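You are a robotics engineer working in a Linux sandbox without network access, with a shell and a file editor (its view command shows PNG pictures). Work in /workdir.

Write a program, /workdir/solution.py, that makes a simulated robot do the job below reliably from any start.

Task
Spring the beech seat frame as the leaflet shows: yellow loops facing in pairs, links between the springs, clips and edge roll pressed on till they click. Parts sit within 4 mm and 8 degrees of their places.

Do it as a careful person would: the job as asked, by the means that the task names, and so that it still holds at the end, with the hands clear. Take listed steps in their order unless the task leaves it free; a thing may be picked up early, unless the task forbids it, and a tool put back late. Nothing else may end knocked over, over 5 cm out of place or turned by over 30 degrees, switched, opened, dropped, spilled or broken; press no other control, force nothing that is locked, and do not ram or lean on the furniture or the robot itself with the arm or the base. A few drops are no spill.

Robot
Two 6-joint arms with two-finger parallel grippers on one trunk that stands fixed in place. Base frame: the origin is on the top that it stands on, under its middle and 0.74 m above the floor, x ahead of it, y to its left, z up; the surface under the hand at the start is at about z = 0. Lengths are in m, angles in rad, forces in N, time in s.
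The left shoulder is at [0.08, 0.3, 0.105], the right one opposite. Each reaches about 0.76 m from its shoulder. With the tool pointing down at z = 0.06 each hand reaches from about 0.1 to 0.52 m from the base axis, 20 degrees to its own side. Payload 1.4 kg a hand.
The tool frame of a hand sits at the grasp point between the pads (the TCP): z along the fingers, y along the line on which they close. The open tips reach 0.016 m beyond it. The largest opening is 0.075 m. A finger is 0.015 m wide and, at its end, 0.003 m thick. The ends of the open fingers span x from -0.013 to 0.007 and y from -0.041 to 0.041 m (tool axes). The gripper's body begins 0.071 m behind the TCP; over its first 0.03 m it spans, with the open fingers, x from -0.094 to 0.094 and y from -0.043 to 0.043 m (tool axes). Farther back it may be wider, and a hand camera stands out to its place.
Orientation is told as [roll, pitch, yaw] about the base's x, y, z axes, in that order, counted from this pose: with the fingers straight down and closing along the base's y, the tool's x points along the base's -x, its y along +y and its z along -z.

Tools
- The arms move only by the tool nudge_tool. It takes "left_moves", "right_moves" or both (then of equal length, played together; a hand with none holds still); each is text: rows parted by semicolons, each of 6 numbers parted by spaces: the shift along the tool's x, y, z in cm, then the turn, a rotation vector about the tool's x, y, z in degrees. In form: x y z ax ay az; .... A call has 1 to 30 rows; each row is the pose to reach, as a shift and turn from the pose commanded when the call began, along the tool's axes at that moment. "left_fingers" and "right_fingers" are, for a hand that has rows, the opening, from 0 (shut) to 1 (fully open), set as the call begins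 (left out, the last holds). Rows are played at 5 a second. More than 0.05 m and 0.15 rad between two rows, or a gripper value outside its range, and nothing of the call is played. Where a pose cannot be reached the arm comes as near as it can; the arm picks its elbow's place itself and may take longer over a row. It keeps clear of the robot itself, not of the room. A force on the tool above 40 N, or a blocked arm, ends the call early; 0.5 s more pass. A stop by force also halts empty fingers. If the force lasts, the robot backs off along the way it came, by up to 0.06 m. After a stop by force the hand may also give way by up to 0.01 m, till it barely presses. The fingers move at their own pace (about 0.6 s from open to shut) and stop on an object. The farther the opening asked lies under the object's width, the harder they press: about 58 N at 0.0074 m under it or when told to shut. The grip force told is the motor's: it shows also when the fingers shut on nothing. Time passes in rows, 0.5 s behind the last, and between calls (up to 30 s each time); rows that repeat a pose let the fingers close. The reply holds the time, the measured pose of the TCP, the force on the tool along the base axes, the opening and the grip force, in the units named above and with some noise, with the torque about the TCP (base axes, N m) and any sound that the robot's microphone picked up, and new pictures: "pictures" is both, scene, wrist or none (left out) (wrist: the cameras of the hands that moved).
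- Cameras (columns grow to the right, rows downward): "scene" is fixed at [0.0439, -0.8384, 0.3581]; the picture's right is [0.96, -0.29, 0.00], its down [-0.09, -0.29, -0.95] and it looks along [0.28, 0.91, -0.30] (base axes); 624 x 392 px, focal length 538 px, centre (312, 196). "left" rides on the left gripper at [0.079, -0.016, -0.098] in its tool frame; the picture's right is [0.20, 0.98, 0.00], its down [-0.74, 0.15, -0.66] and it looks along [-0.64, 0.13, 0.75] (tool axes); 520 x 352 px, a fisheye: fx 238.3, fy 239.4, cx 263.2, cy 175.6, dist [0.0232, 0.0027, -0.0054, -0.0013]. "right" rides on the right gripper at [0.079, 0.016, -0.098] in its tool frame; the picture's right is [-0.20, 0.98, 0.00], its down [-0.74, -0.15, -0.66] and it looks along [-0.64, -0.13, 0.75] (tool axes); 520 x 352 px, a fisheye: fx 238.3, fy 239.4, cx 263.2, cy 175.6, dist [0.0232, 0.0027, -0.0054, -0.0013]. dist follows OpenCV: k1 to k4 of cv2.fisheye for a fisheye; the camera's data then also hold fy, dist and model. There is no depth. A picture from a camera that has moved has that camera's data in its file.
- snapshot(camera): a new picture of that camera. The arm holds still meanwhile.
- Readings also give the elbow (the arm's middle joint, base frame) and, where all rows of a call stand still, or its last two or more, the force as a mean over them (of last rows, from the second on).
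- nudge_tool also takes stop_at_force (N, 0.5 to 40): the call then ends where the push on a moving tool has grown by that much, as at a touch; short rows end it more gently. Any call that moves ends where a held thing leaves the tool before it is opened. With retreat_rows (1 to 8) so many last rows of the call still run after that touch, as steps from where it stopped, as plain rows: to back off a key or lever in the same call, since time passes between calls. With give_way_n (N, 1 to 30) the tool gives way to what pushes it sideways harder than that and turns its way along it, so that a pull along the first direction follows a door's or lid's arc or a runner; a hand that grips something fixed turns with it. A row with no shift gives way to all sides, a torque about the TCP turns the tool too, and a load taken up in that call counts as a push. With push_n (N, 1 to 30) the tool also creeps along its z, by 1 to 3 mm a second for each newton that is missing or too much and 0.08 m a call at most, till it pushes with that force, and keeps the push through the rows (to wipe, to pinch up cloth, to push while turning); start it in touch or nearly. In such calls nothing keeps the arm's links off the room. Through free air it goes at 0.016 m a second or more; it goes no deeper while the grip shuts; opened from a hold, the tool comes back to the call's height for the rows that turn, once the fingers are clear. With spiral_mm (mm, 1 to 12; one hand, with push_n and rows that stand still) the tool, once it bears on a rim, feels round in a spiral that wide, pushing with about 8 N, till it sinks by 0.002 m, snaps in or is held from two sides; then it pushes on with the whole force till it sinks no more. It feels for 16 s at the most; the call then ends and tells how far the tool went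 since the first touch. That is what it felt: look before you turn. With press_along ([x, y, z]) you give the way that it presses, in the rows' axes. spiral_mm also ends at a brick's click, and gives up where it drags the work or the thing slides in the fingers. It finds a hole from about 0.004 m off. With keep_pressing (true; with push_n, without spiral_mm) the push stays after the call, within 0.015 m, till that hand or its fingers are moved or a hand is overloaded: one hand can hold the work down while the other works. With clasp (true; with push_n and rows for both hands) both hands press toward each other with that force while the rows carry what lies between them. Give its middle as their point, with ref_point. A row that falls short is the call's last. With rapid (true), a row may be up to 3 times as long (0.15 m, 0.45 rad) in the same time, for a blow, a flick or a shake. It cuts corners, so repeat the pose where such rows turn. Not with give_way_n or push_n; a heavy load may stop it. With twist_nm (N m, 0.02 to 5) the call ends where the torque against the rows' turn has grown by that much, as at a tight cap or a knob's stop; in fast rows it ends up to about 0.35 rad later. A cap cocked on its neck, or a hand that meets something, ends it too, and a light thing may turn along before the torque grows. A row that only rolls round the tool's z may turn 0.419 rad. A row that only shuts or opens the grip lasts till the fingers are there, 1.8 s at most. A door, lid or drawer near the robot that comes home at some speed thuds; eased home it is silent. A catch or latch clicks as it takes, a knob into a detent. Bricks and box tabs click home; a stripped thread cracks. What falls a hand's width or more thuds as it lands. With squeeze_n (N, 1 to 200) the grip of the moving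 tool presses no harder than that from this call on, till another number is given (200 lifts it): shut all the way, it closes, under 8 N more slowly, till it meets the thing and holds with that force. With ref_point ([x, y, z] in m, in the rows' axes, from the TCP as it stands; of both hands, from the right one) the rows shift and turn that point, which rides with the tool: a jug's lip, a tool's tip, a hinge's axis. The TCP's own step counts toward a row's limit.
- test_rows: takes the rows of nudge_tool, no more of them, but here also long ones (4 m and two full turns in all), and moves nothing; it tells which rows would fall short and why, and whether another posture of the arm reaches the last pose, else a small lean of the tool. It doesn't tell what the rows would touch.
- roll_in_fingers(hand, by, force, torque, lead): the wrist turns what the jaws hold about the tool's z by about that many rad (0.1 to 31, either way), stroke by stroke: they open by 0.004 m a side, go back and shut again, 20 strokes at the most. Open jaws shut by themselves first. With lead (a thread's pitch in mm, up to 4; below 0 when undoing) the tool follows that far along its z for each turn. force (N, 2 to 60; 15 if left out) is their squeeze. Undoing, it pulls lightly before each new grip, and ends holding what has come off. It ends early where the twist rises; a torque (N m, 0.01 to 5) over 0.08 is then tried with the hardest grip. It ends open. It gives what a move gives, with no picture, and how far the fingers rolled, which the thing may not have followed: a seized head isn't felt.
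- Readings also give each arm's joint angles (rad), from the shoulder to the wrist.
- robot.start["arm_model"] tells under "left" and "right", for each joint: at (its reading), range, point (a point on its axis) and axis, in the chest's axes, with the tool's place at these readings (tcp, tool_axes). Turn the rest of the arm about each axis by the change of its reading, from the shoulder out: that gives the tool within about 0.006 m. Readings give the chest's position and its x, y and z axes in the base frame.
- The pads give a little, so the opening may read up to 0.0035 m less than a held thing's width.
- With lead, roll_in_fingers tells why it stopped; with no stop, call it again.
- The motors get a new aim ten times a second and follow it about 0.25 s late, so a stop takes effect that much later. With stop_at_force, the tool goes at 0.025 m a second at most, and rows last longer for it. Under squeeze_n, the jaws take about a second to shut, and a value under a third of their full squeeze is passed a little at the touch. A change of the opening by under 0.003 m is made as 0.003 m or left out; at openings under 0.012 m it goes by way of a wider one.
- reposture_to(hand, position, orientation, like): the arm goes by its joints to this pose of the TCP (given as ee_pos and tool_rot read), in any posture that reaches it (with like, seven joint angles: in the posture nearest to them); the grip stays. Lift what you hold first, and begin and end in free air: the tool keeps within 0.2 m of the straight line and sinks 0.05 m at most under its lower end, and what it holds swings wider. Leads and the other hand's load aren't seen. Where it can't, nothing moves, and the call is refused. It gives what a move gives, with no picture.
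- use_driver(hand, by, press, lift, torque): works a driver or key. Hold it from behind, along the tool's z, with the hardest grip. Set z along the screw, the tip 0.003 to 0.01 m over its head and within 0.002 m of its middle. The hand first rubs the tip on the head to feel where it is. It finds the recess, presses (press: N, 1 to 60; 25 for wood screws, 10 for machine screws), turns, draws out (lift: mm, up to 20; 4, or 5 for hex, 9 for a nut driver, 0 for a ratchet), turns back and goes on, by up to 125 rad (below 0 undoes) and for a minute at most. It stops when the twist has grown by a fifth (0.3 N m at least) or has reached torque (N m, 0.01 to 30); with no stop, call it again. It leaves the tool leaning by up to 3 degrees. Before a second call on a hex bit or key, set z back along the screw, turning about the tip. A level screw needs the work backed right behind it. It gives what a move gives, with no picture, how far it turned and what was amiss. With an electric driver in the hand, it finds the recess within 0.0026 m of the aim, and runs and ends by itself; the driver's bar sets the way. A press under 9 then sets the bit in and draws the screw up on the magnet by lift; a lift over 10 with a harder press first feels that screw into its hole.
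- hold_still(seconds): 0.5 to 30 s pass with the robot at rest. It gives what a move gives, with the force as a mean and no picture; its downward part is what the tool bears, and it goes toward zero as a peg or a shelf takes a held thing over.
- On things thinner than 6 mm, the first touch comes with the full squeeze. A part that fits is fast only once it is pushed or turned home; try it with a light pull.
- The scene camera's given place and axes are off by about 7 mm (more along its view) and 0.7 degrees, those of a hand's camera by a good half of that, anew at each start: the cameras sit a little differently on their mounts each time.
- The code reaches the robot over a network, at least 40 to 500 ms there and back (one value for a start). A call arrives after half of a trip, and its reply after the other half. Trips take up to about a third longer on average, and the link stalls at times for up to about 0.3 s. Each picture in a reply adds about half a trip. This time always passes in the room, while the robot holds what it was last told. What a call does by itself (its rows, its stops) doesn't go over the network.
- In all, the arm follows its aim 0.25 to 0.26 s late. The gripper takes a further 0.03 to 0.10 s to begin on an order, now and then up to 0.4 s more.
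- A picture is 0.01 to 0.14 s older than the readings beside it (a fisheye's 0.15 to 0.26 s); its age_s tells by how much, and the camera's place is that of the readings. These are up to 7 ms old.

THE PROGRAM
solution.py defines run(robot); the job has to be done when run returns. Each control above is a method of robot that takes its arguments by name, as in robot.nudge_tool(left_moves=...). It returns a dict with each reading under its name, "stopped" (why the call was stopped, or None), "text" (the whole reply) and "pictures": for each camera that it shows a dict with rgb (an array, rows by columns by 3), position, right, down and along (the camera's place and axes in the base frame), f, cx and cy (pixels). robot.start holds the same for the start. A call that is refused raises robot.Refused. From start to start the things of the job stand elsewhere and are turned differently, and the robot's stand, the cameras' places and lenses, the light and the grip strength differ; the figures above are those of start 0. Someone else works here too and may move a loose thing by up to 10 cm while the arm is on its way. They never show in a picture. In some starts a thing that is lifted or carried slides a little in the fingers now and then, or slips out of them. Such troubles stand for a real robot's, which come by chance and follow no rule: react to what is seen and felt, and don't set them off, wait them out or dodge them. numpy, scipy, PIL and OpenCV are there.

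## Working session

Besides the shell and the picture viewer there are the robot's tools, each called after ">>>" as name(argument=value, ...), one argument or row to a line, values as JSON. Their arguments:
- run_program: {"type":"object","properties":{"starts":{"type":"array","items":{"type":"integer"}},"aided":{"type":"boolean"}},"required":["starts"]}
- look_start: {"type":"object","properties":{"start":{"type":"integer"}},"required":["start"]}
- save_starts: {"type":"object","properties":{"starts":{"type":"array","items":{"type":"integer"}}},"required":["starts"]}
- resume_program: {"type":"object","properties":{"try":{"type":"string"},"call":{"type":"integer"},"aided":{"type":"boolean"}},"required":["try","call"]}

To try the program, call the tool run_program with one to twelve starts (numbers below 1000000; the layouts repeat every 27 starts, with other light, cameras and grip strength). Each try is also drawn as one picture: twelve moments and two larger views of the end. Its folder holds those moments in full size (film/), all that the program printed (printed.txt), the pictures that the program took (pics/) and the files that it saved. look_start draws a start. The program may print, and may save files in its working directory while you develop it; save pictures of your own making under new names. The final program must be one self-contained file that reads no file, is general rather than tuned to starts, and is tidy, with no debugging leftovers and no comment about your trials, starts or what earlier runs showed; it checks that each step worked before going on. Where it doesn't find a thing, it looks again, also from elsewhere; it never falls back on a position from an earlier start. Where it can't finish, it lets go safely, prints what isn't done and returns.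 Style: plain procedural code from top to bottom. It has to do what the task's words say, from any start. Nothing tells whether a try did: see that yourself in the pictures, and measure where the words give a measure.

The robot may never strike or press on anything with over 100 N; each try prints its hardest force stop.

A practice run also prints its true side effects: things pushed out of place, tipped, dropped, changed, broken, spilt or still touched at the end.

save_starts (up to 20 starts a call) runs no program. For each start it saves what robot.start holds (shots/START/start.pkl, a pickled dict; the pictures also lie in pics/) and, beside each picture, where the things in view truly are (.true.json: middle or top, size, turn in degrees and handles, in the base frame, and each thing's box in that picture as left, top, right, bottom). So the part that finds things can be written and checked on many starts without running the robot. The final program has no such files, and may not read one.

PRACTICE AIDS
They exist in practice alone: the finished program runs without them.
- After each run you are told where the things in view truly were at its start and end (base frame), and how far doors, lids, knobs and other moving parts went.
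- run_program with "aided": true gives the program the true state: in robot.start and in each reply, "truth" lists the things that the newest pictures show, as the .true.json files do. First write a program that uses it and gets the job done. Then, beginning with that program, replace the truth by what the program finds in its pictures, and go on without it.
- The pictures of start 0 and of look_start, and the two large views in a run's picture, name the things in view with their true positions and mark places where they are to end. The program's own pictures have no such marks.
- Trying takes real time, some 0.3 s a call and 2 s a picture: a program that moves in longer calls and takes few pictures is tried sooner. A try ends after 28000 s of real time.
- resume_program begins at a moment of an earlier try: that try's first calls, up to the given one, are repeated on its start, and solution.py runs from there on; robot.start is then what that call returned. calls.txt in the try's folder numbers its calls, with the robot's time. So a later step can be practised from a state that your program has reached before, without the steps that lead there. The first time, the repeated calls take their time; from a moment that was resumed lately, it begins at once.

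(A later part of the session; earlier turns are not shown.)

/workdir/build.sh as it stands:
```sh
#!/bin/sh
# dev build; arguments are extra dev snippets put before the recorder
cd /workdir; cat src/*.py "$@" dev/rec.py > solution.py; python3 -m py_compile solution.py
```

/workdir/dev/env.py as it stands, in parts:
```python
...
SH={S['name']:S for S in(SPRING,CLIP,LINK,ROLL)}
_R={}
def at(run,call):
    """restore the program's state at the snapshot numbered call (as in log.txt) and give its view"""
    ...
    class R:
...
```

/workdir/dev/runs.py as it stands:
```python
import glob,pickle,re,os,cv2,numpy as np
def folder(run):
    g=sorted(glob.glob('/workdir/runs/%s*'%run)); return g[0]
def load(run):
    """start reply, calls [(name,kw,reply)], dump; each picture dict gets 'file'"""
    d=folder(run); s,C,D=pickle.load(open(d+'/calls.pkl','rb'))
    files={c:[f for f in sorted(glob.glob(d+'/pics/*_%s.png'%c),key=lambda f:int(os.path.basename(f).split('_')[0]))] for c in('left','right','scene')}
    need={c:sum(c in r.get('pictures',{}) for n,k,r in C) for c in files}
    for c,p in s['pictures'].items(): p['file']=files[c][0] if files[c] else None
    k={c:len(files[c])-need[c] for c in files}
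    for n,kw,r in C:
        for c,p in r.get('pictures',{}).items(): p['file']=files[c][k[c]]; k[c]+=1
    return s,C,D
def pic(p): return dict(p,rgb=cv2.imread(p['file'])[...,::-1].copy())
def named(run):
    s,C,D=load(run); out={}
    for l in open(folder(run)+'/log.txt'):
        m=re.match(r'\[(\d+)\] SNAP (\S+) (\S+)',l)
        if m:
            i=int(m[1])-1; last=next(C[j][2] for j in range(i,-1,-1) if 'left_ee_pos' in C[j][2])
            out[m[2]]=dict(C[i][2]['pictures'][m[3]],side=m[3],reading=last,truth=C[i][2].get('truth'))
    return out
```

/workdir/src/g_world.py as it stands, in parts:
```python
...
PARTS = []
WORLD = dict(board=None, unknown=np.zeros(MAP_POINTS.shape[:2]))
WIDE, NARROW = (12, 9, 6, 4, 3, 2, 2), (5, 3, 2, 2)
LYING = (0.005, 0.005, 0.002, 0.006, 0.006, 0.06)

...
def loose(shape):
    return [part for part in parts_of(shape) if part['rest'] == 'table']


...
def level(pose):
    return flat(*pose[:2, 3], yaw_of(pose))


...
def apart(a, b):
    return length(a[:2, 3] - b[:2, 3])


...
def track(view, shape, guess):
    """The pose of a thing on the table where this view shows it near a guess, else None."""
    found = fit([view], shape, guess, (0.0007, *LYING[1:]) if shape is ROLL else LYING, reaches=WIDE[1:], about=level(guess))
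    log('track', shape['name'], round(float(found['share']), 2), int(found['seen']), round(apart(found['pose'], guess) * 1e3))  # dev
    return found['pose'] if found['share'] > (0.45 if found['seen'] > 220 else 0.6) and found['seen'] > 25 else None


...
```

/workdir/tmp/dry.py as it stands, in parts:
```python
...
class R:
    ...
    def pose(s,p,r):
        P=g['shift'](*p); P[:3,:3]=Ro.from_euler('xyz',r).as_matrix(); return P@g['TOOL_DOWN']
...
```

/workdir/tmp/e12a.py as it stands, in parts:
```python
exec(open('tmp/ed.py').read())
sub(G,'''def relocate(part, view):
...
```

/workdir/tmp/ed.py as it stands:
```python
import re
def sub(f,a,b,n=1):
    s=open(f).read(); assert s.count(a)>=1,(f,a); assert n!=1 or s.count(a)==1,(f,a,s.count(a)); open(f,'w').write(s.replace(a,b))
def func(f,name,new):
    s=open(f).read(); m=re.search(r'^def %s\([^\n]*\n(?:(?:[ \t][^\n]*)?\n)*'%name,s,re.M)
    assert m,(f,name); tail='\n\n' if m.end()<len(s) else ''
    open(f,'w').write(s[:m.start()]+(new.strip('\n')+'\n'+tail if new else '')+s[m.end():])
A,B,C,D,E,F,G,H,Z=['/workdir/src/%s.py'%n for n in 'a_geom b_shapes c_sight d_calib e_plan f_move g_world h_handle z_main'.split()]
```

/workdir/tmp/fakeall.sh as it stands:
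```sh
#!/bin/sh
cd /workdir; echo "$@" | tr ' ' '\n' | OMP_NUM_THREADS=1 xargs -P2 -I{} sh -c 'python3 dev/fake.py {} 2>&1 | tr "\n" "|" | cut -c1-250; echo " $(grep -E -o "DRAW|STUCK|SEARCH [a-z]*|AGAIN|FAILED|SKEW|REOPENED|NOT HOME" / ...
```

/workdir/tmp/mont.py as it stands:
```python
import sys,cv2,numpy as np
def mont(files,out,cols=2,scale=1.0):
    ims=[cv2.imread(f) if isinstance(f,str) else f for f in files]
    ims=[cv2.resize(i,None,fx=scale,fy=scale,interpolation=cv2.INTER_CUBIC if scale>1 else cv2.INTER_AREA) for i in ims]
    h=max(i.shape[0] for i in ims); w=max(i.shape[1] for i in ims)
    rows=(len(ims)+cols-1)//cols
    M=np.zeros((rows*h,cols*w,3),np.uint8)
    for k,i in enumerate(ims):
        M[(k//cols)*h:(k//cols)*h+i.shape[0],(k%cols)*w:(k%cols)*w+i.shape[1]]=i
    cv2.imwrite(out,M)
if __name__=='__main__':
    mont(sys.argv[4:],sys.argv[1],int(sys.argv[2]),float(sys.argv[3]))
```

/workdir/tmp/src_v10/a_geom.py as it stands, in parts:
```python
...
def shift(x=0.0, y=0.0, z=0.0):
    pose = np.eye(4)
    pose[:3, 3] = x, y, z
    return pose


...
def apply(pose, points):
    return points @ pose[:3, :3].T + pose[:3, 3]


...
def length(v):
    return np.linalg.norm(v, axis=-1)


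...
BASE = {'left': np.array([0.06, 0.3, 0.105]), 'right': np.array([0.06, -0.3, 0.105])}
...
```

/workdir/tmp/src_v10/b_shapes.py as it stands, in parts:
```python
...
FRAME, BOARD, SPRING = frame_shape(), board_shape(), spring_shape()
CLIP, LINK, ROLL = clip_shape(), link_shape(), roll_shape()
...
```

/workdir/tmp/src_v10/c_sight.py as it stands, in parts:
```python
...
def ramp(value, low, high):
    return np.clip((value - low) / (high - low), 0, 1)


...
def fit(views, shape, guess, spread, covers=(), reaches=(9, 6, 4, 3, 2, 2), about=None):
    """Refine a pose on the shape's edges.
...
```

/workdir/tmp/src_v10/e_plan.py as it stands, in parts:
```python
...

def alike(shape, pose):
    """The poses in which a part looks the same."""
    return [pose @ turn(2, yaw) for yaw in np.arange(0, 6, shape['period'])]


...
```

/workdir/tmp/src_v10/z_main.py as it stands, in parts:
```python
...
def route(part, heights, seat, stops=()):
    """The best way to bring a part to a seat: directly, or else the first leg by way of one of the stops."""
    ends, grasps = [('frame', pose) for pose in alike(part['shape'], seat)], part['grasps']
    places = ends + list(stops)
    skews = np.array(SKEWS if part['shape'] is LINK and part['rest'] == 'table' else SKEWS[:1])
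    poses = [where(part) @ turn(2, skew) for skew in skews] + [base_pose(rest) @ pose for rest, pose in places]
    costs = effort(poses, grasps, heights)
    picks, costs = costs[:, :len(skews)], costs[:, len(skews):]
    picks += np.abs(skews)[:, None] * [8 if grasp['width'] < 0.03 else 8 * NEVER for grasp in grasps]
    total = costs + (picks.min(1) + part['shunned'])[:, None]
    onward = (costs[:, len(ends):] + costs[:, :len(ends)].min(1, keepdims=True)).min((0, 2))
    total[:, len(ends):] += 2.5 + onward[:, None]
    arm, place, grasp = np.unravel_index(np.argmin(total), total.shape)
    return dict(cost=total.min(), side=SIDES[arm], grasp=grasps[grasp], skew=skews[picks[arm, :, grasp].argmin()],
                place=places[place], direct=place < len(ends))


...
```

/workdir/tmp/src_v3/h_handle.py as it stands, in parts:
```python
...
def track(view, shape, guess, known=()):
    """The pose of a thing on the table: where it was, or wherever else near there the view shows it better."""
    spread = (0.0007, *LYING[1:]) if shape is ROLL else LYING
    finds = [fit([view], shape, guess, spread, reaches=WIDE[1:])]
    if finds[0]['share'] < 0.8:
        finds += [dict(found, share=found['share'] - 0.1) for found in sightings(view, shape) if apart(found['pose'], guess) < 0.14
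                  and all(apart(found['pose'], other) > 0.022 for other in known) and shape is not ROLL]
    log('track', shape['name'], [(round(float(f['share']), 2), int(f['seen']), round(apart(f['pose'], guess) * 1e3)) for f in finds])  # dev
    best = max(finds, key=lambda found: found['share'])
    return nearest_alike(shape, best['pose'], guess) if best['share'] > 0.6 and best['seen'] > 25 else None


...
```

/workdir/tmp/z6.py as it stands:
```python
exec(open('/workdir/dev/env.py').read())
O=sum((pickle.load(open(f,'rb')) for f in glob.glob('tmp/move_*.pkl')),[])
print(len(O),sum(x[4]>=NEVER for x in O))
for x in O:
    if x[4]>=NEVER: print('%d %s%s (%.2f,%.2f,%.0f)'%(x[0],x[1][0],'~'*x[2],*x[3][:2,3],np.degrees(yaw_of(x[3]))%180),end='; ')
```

```bash
cd /workdir && cat > tmp/z8.py <<'E'
exec(open('/workdir/dev/env.py').read())
import re
log=lambda *a:None
rng=np.random.default_rng(0); R={}
def two(v,shape,guess):
    sp=(0.0007,*LYING[1:]) if shape is ROLL else LYING
    return [fit([v],shape,guess,sp,reaches=r,about=level(guess)) for r in (WIDE[1:],(24,18,*WIDE))]
for run in sys.argv[1:]:
    t=open(runs.folder(run)+'/log.txt').read()
    for c,name,sh in re.findall(r'\[(\d+)\] track (link|spring|edge roll|board) (\S+)',t):
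        if name=='board' and rng.random()<0.7: continue
        v=at(run,int(c))
        if name=='board':
            shape=dict(BOARD,details=[(apply(clip['pose'],CLIP['pieces'][0]),'white') for clip in PARTS if clip['rest']=='board']); g=WORLD['board']
        else: shape=SH[name]; g=min(loose(shape),key=lambda p:apart(p['pose'],v['tool']))['pose']
        a,b=two(v,shape,g)
        if a['share']<0.7 or apart(a['pose'],b['pose'])>0.0015: print(run,c,name,'%.2f %d | %.2f %d'%(a['share'],a['seen'],b['share'],b['seen']),'apart %.1f'%(apart(a['pose'],b['pose'])*1e3),flush=True)
        if a['share']>0.7:
            an=rng.uniform(0,6.3); d=0.011*np.array([np.cos(an)*(shape is not ROLL),np.sin(an)]); fs=two(v,shape,a['pose']@shift(*d))
            ok=lambda f:f['share']>(0.45 if f['seen']>220 else 0.6) and f['seen']>25
            res=lambda f:'miss' if not ok(f) else 'good' if apart(f['pose'],a['pose'])<0.002 else 'WRONG'
            R.setdefault(name,[]).append((res(fs[0]),res(max(fs,key=worth))))
    _R.clear()
from collections import Counter
for n in R: print(n,Counter(x[0] for x in R[n]),Counter(x[1] for x in R[n]))
E
(OMP_NUM_THREADS=1 python3 tmp/z8.py $(ls runs | grep ^044) > tmp/o1.txt 2>&1 &) ; OMP_NUM_THREADS=1 python3 tmp/z8.py $(ls runs | grep ^045) > tmp/o2.txt 2>&1; sleep 5; cat tmp/o1.txt tmp/o2.txt
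```

```text
044_start5060 282 link 0.00 0 | 0.00 0 apart 0.0
044_start5084 311 link 0.00 0 | 0.00 0 apart 0.0
044_start5099 280 link 0.00 0 | 0.00 0 apart 0.0
spring Counter({'good': 56, 'miss': 4}) Counter({'good': 60})
board Counter({'good': 29, 'miss': 13}) Counter({'good': 42})
link Counter({'good': 31, 'miss': 18, 'WRONG': 4}) Counter({'good': 53})
edge roll Counter({'good': 13}) Counter({'good': 13})
045_start109 201 board 0.18 83 | 0.73 309 apart 14.4
045_start109 319 link 0.65 59 | 0.93 88 apart 8.5
045_start109 332 link 0.11 10 | 1.00 90 apart 5.2
045_start109 341 link 0.15 14 | 0.99 90 apart 3.2
045_start109 349 link 0.10 9 | 1.00 92 apart 4.8
045_start109 357 link 0.13 12 | 1.00 92 apart 5.7
045_start109 362 link 0.64 64 | 0.77 79 apart 3.4
045_start109 376 link 0.13 11 | 0.96 86 apart 6.5
045_start109 416 link 0.15 15 | 0.90 92 apart 6.4
045_start109 420 link 0.11 11 | 0.98 94 apart 7.2
045_start109 424 link 0.22 22 | 0.98 101 apart 1.8
045_start112 392 link 0.00 0 | 0.00 0 apart 0.0
045_start136 432 link 0.00 0 | 0.00 0 apart 0.0
spring Counter({'good': 59, 'miss': 3}) Counter({'good': 62})
board Counter({'good': 31, 'miss': 12, 'WRONG': 3}) Counter({'good': 46})
link Counter({'good': 25, 'miss': 21, 'WRONG': 16}) Counter({'good': 62})
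edge roll Counter({'good': 12}) Counter({'good': 12})
```

```bash
cd /workdir && cat > tmp/e12b.py <<'E'
exec(open('tmp/ed.py').read())
sub(G,'''    found = fit([view], shape, guess, (0.0007, *LYING[1:]) if shape is ROLL else LYING, reaches=WIDE[1:], about=level(guess))
''','''    spread = (0.0007, *LYING[1:]) if shape is ROLL else LYING
    found = max((fit([view], shape, guess, spread, (), reaches, level(guess)) for reaches in (WIDE[1:], WIDEST)), key=worth)
''')
sub(G,"WIDE, NARROW = (12, 9, 6, 4, 3, 2, 2), (5, 3, 2, 2)\n","NARROW, WIDE, WIDEST = (5, 3, 2, 2), (12, 9, 6, 4, 3, 2, 2), (24, 18, 12, 9, 6, 4, 3, 2, 2)\n")
sub(Z,'''    total[:, len(ends):] += 2.5 + onward[:, None]
''','''    total[:, len(ends):] += 2.5 + (onward + [2 * cramped(pose) * (rest == 'table') for rest, pose in stops])[:, None]
''')
sub(E,'''def alike(shape, pose):''','''def cramped(pose):
    """How near a place is to the robot's mast and columns, from 0 to 1."""
    return ramp(length(pose[:2, 3] - [(0, 0), BASE['left'][:2], BASE['right'][:2]]).min(), 0.23, 0.15)


def alike(shape, pose):''')
E
python3 tmp/e12b.py; rm tmp/move_*.pkl; (OMP_NUM_THREADS=1 python3 dev/move_mc.py 0 14 > tmp/o1.txt 2>&1 &); OMP_NUM_THREADS=1 python3 dev/move_mc.py 14 27 > tmp/o2.txt 2>&1; sleep 15; cat tmp/o1.txt tmp/o2.txt | sed "s/'//g; s/(edge roll, False, 0.30), //; s/(link, False, 0.120)//"; python3 tmp/z6.py
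```

```text
0 L0 l l l l e~ e bad [(edge roll, True, 0/30), ]
1 L1 l l l~ l l DRAW -0 e bad [, (link, True, 0/30)]
2 L2 l l l l e bad []
3 L3 l l l l e bad [(link, False, 5/120)]
4 L4 l~ l l l l e bad [(link, False, 1/120), (link, True, 0/30)]
5 L5 l~ l l l l e bad [, (link, True, 0/30)]
6 L6 l l l~ l l~ l DRAW 2 e bad [, (link, True, 0/60)]
7 L7 l l l~6 l l~ l e bad [(link, False, 2/120), (link, True, 0/60)]
8 L8 l l l l e bad []
9 L9 l l l l DRAW 2 e bad []
10 L10 l l l~6 l l~ l e bad [(link, False, 2/120), (link, True, 0/60)]
11 L11 l l l l e bad []
12 L12 l l l l e bad []
13 L13 l~7 l l l~ l l e bad [(link, False, 9/120), (link, True, 0/60)]
14 L14 l l l l e bad []
15 L15 l~ l l l l e bad [, (link, True, 0/30)]
16 L16 l~ l l l l e bad [, (link, True, 0/30)]
17 L17 l~ l l l~ l l e bad [, (link, True, 0/60)]
18 L18 l l l l e bad [(edge roll, False, 1/30), ]
19 L19 l~ l l l~ l l~5 l e bad [(link, False, 2/120), (link, True, 0/90)]
20 L20 l l l~ l l~ l e bad [(edge roll, False, 1/30), , (link, True, 0/60)]
21 L21 l l l l e bad []
22 L22 l l l l e bad []
23 L23 l l l l e bad []
24 L24 l l l~ l l e bad [, (link, True, 0/30)]
25 L25 l~ l l l5 l e bad [(link, False, 5/120), (link, True, 0/30)]
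26 L26 l l l l e bad []
4740 28
3 l (0.65,-0.20,102); 3 l (0.66,-0.21,82); 3 l (0.67,-0.22,92); 3 l (0.68,-0.25,84); 3 l (0.65,-0.18,112); 4 l (0.70,-0.19,153); 7 l (0.65,-0.00,133); 7 l (0.66,-0.05,137); 10 l (0.60,0.03,86); 10 l (0.70,-0.14,116); 13 l (0.66,-0.18,46); 13 l (0.65,-0.06,72); 13 l (0.66,-0.11,70); 13 l (0.66,-0.21,50); 13 l (0.68,-0.16,69); 13 l (0.67,-0.11,63); 13 l (0.70,-0.11,67); 13 l (0.68,-0.10,64); 13 l (0.70,-0.15,80); 18 e (0.31,-0.04,179); 19 l (0.62,-0.06,85); 19 l (0.60,-0.07,94); 20 e (0.39,0.06,8); 25 l (0.68,-0.21,82); 25 l (0.67,-0.26,100); 25 l (0.66,-0.21,80); 25 l (0.66,-0.22,76); 25 l (0.67,-0.21,92); 
```

```bash
cd /workdir; cat dev/droptest2.py; grep -h FALLEN runs/03[12]*/log.txt | awk '{print $3}' | sort | uniq -c; grep -h "FALLEN" runs/03[12]*/log.txt | sed -E 's/ +/ /g' | cut -c1-90 | head -50; grep -n -A14 "def turning_grasps" tmp/src_v7/*.py | cut -d- -f3- | cut -c1-170
```

```text
_lift, _grip, _DROP = lift, grip, dict(armed=None, n={}, rng=None)
def grip(part, side, grasp, skew=0.0):
    ok = _grip(part, side, grasp, skew)
    if _DROP['rng'] is None:
        _DROP['rng'] = np.random.default_rng(int(abs(BELIEF['mean'][-3]) * 1e7))
    if ok and part['shape'] is not FRAME and not part['fallen'] and 'bound' not in part:
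        name = part['shape']['name']
        n = _DROP['n'][name] = _DROP['n'].get(name, 0) + 1
        if n in dict(clip=(2,), link=(1, 2), spring=()).get(name, (1,)):
            _DROP['armed'] = (part, grasp)
    return ok
def lift(side, height=HOVER):
    armed, _DROP['armed'] = _DROP['armed'], None
    ok = _lift(side, height)
    if armed:
        part, grasp = armed
        rng = _DROP['rng']
        move = np.r_[rng.normal(size=2) * 0.003, rng.uniform(0, 0.03)]
        slide(side, shift(*move) @ tool_now(side) @ turn(1, rng.normal() * 0.05) @ turn(0, rng.normal() * 0.05), step=0.01, fade=(0,))
        log('DROPTEST', part['shape']['name'], where(part)[:3, 3])
        set_fingers(side, opening_for(grasp['width']))
        if where(part)[2, 3] <= 0.045:
            _lift(side, 0.02)
        set_fingers(side, 0)
        return False
    return ok
del STEPS[4]
del STEPS[2][1][2:]
def run(robot):
    SESSION['robot'] = robot
    note(robot.start)
    for side in SIDES:
        find_mount(side, robot.start['pictures'][side])
        anchor(side)
    views = survey()
    map_obstacles(views)
    calibrate(views)
    take_stock(views)
    for shape, seats in STEPS:
        print(shape['name'], fill(shape, seats))
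    for side in SIDES:
        park(side)
    183 clip
     18 link
[159] FALLEN clip 0.57 0.38 [ 0.1931 -0.23 0.012 ] [ 0. 0. -1.] -0.03
[165] FALLEN clip 0.81 0.73 [ 0.2037 -0.2315 0.012 ] [ 0. 0. -1.] 0.0
[218] FALLEN clip 0.56 0.79 [ 0.2646 -0.3783 0.012 ] [ 0. 0. -1.] 2.86
[237] FALLEN clip 0.67 0.79 [ 0.2701 -0.2266 0.032 ] [ 0. 0. -1.] 1.01
[247] FALLEN clip 0.58 0.84 [ 0.2654 -0.3779 0.012 ] [ 0. 0. -1.] 2.86
[267] FALLEN clip 0.81 0.77 [ 0.2643 -0.2306 0.02 ] [0. 0. 1.] 0.76
[297] FALLEN clip 0.59 0.72 [ 0.2649 -0.3764 0.012 ] [ 0. 0. -1.] 2.83
[306] FALLEN clip 0.59 0.78 [ 0.2641 -0.3774 0.012 ] [ 0. 0. -1.] 2.84
[315] FALLEN clip 0.58 0.7 [ 0.2647 -0.3769 0.012 ] [ 0. 0. -1.] 2.87
[323] FALLEN clip 0.58 0.77 [ 0.2641 -0.3769 0.012 ] [ 0. 0. -1.] 2.85
[331] FALLEN clip 0.61 0.77 [ 0.2645 -0.3768 0.012 ] [ 0. 0. -1.] 2.87
[339] FALLEN clip 0.59 0.71 [ 0.2646 -0.3759 0.012 ] [ 0. 0. -1.] 2.89
[347] FALLEN clip 0.6 0.78 [ 0.264 -0.3774 0.012 ] [ 0. 0. -1.] 2.85
[356] FALLEN clip 0.6 0.71 [ 0.2643 -0.3777 0.012 ] [ 0. 0. -1.] 2.83
[374] FALLEN clip 0.89 0.79 [ 0.3293 -0.1953 0.032 ] [ 0. 0. -1.] 1.37
[394] FALLEN clip 0.85 0.7 [ 0.3111 -0.1898 0.032 ] [ 0. 0. -1.] 0.72
[403] FALLEN clip 0.83 0.76 [ 0.3114 -0.1906 0.032 ] [ 0. 0. -1.] 0.74
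[412] FALLEN clip 0.84 0.82 [ 0.3112 -0.1906 0.02 ] [0. 0. 1.] 0.74
[174] FALLEN clip 0.74 0.62 [ 0.2886 -0.1443 0.0279] [0. 1. 0.] 0.01
[183] FALLEN clip 0.6 0.25 [ 0.3091 -0.664 0.012 ] [ 0. 0. -1.] 1.43
[189] FALLEN clip 0.81 0.68 [ 0.2887 -0.1446 0.0279] [0. 1. 0.] 0.04
[199] FALLEN clip 0.77 0.41 [ 0.2775 -0.1517 0.032 ] [ 0. 0. -1.] 0.03
[205] FALLEN clip 0.83 0.64 [ 0.2896 -0.1448 0.0279] [0. 1. 0.] 0.02
[214] FALLEN clip 0.61 0.36 [ 0.2818 -0.151 0.02 ] [0. 0. 1.] 0.12
[220] FALLEN clip 0.8 0.67 [ 0.2892 -0.1447 0.0279] [0. 1. 0.] 0.0
[229] FALLEN clip 0.6 0.37 [ 0.2811 -0.1513 0.032 ] [ 0. 0. -1.] 0.1
[235] FALLEN clip 0.79 0.71 [ 0.2891 -0.1445 0.0279] [0. 1. 0.] 0.04
[245] FALLEN clip 0.68 0.35 [ 0.2854 -0.1483 0.0279] [0. 1. 0.] -0.04
[251] FALLEN clip 0.8 0.65 [ 0.2889 -0.1448 0.0279] [0. 1. 0.] 0.01
[261] FALLEN clip 0.58 0.22 [ 0.3801 -0.5267 0.0079] [0. 1. 0.] -2.35
[267] FALLEN clip 0.82 0.63 [ 0.2893 -0.1444 0.0279] [0. 1. 0.] 0.02
[276] FALLEN clip 0.61 0.23 [ 0.3079 -0.6074 0.012 ] [ 0. 0. -1.] 1.07
[282] FALLEN clip 0.82 0.71 [ 0.2893 -0.145 0.0279] [0. 1. 0.] 0.04
[292] FALLEN clip 0.65 0.22 [ 0.3104 -0.6641 0.012 ] [ 0. 0. -1.] 1.4
[298] FALLEN clip 0.78 0.66 [ 0.289 -0.1437 0.0279] [0. 1. 0.] 0.02
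[307] FALLEN clip 0.6 0.23 [ 0.3102 -0.6622 0.0079] [0. 1. 0.] 1.85
[313] FALLEN clip 0.81 0.65 [ 0.2892 -0.1445 0.0279] [0. 1. 0.] 0.01
[322] FALLEN clip 0.63 0.36 [ 0.2849 -0.1502 0.02 ] [0. 0. 1.] 2.89
[328] FALLEN clip 0.84 0.67 [ 0.2888 -0.1439 0.0279] [0. 1. 0.] 0.02
[337] FALLEN clip 0.58 0.33 [ 0.2838 -0.1601 0.0279] [0. 1. 0.] 2.96
[343] FALLEN clip 0.76 0.64 [ 0.2889 -0.1445 0.0279] [0. 1. 0.] 0.01
[352] FALLEN clip 0.59 0.35 [ 0.2824 -0.1539 0.0279] [0. 1. 0.] 2.57
[358] FALLEN clip 0.81 0.67 [ 0.2901 -0.1452 0.0279] [0. 1. 0.] 0.03
[367] FALLEN clip 0.6 0.16 [ 0.4515 -0.4945 0.014 ] [0. 0. 1.] 1.05
[373] FALLEN clip 0.82 0.69 [ 0.2883 -0.1445 0.0279] [0. 1. 0.] 0.02
[383] FALLEN clip 0.68 0.21 [ 0.3911 -0.4992 0.014 ] [0. 0. 1.] 1.05
[389] FALLEN clip 0.8 0.68 [ 0.2886 -0.1446 0.0279] [0. 1. 0.] -0.0
[398] FALLEN clip 0.57 0.32 [ 0.2921 -0.1644 0.034 ] [0. 0. 1.] 1.58
[404] FALLEN clip 0.83 0.69 [ 0.2894 -0.1448 0.0279] [0. 1. 0.] 0.03
[414] FALLEN clip 0.67 0.2 [ 0.3025 -0.6033 0.0079] [0. 1. 0.] 0.73
tmp/src_v7/e_plan.py:36:def turning_grasps(shape):
    """Ways to hold a clip or link by its ends from any side, the fingers' ends at its middle, so that it can be rolled upright."""
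    (place, width, penalty), middle = shape['grips'][1], shift(*shape['pieces'][0].mean(0))
    return [dict(tool=middle @ place @ turn(2, half) @ turn(1, lean) @ TOOL_DOWN @ shift(-0.0014, 0, -0.0155), width=width,
                 penalty=penalty + 3) for half in (0, np.pi) for lean in np.radians(np.arange(-180, 180, 5))]


def to_cells(points):
    return (points[..., :2] - MAP_CORNER) / CELL


def solids(shape):
    return shape['pieces'] if 'pieces' in shape else [shape['line'][k:k + 5] + WIRE * UP for k in range(0, 196, 4)]
```

```bash
cd /workdir && ./build.sh && sh tmp/fakeall.sh 1 17
```

```text
layout 17 in place 17 of 17; picks 19 calls 378 pics 91 sim 890 s, cpu 62 s|	 
layout 1 in place 17 of 17; picks 20 calls 385 pics 93 sim 904 s, cpu 64 s|	 
```

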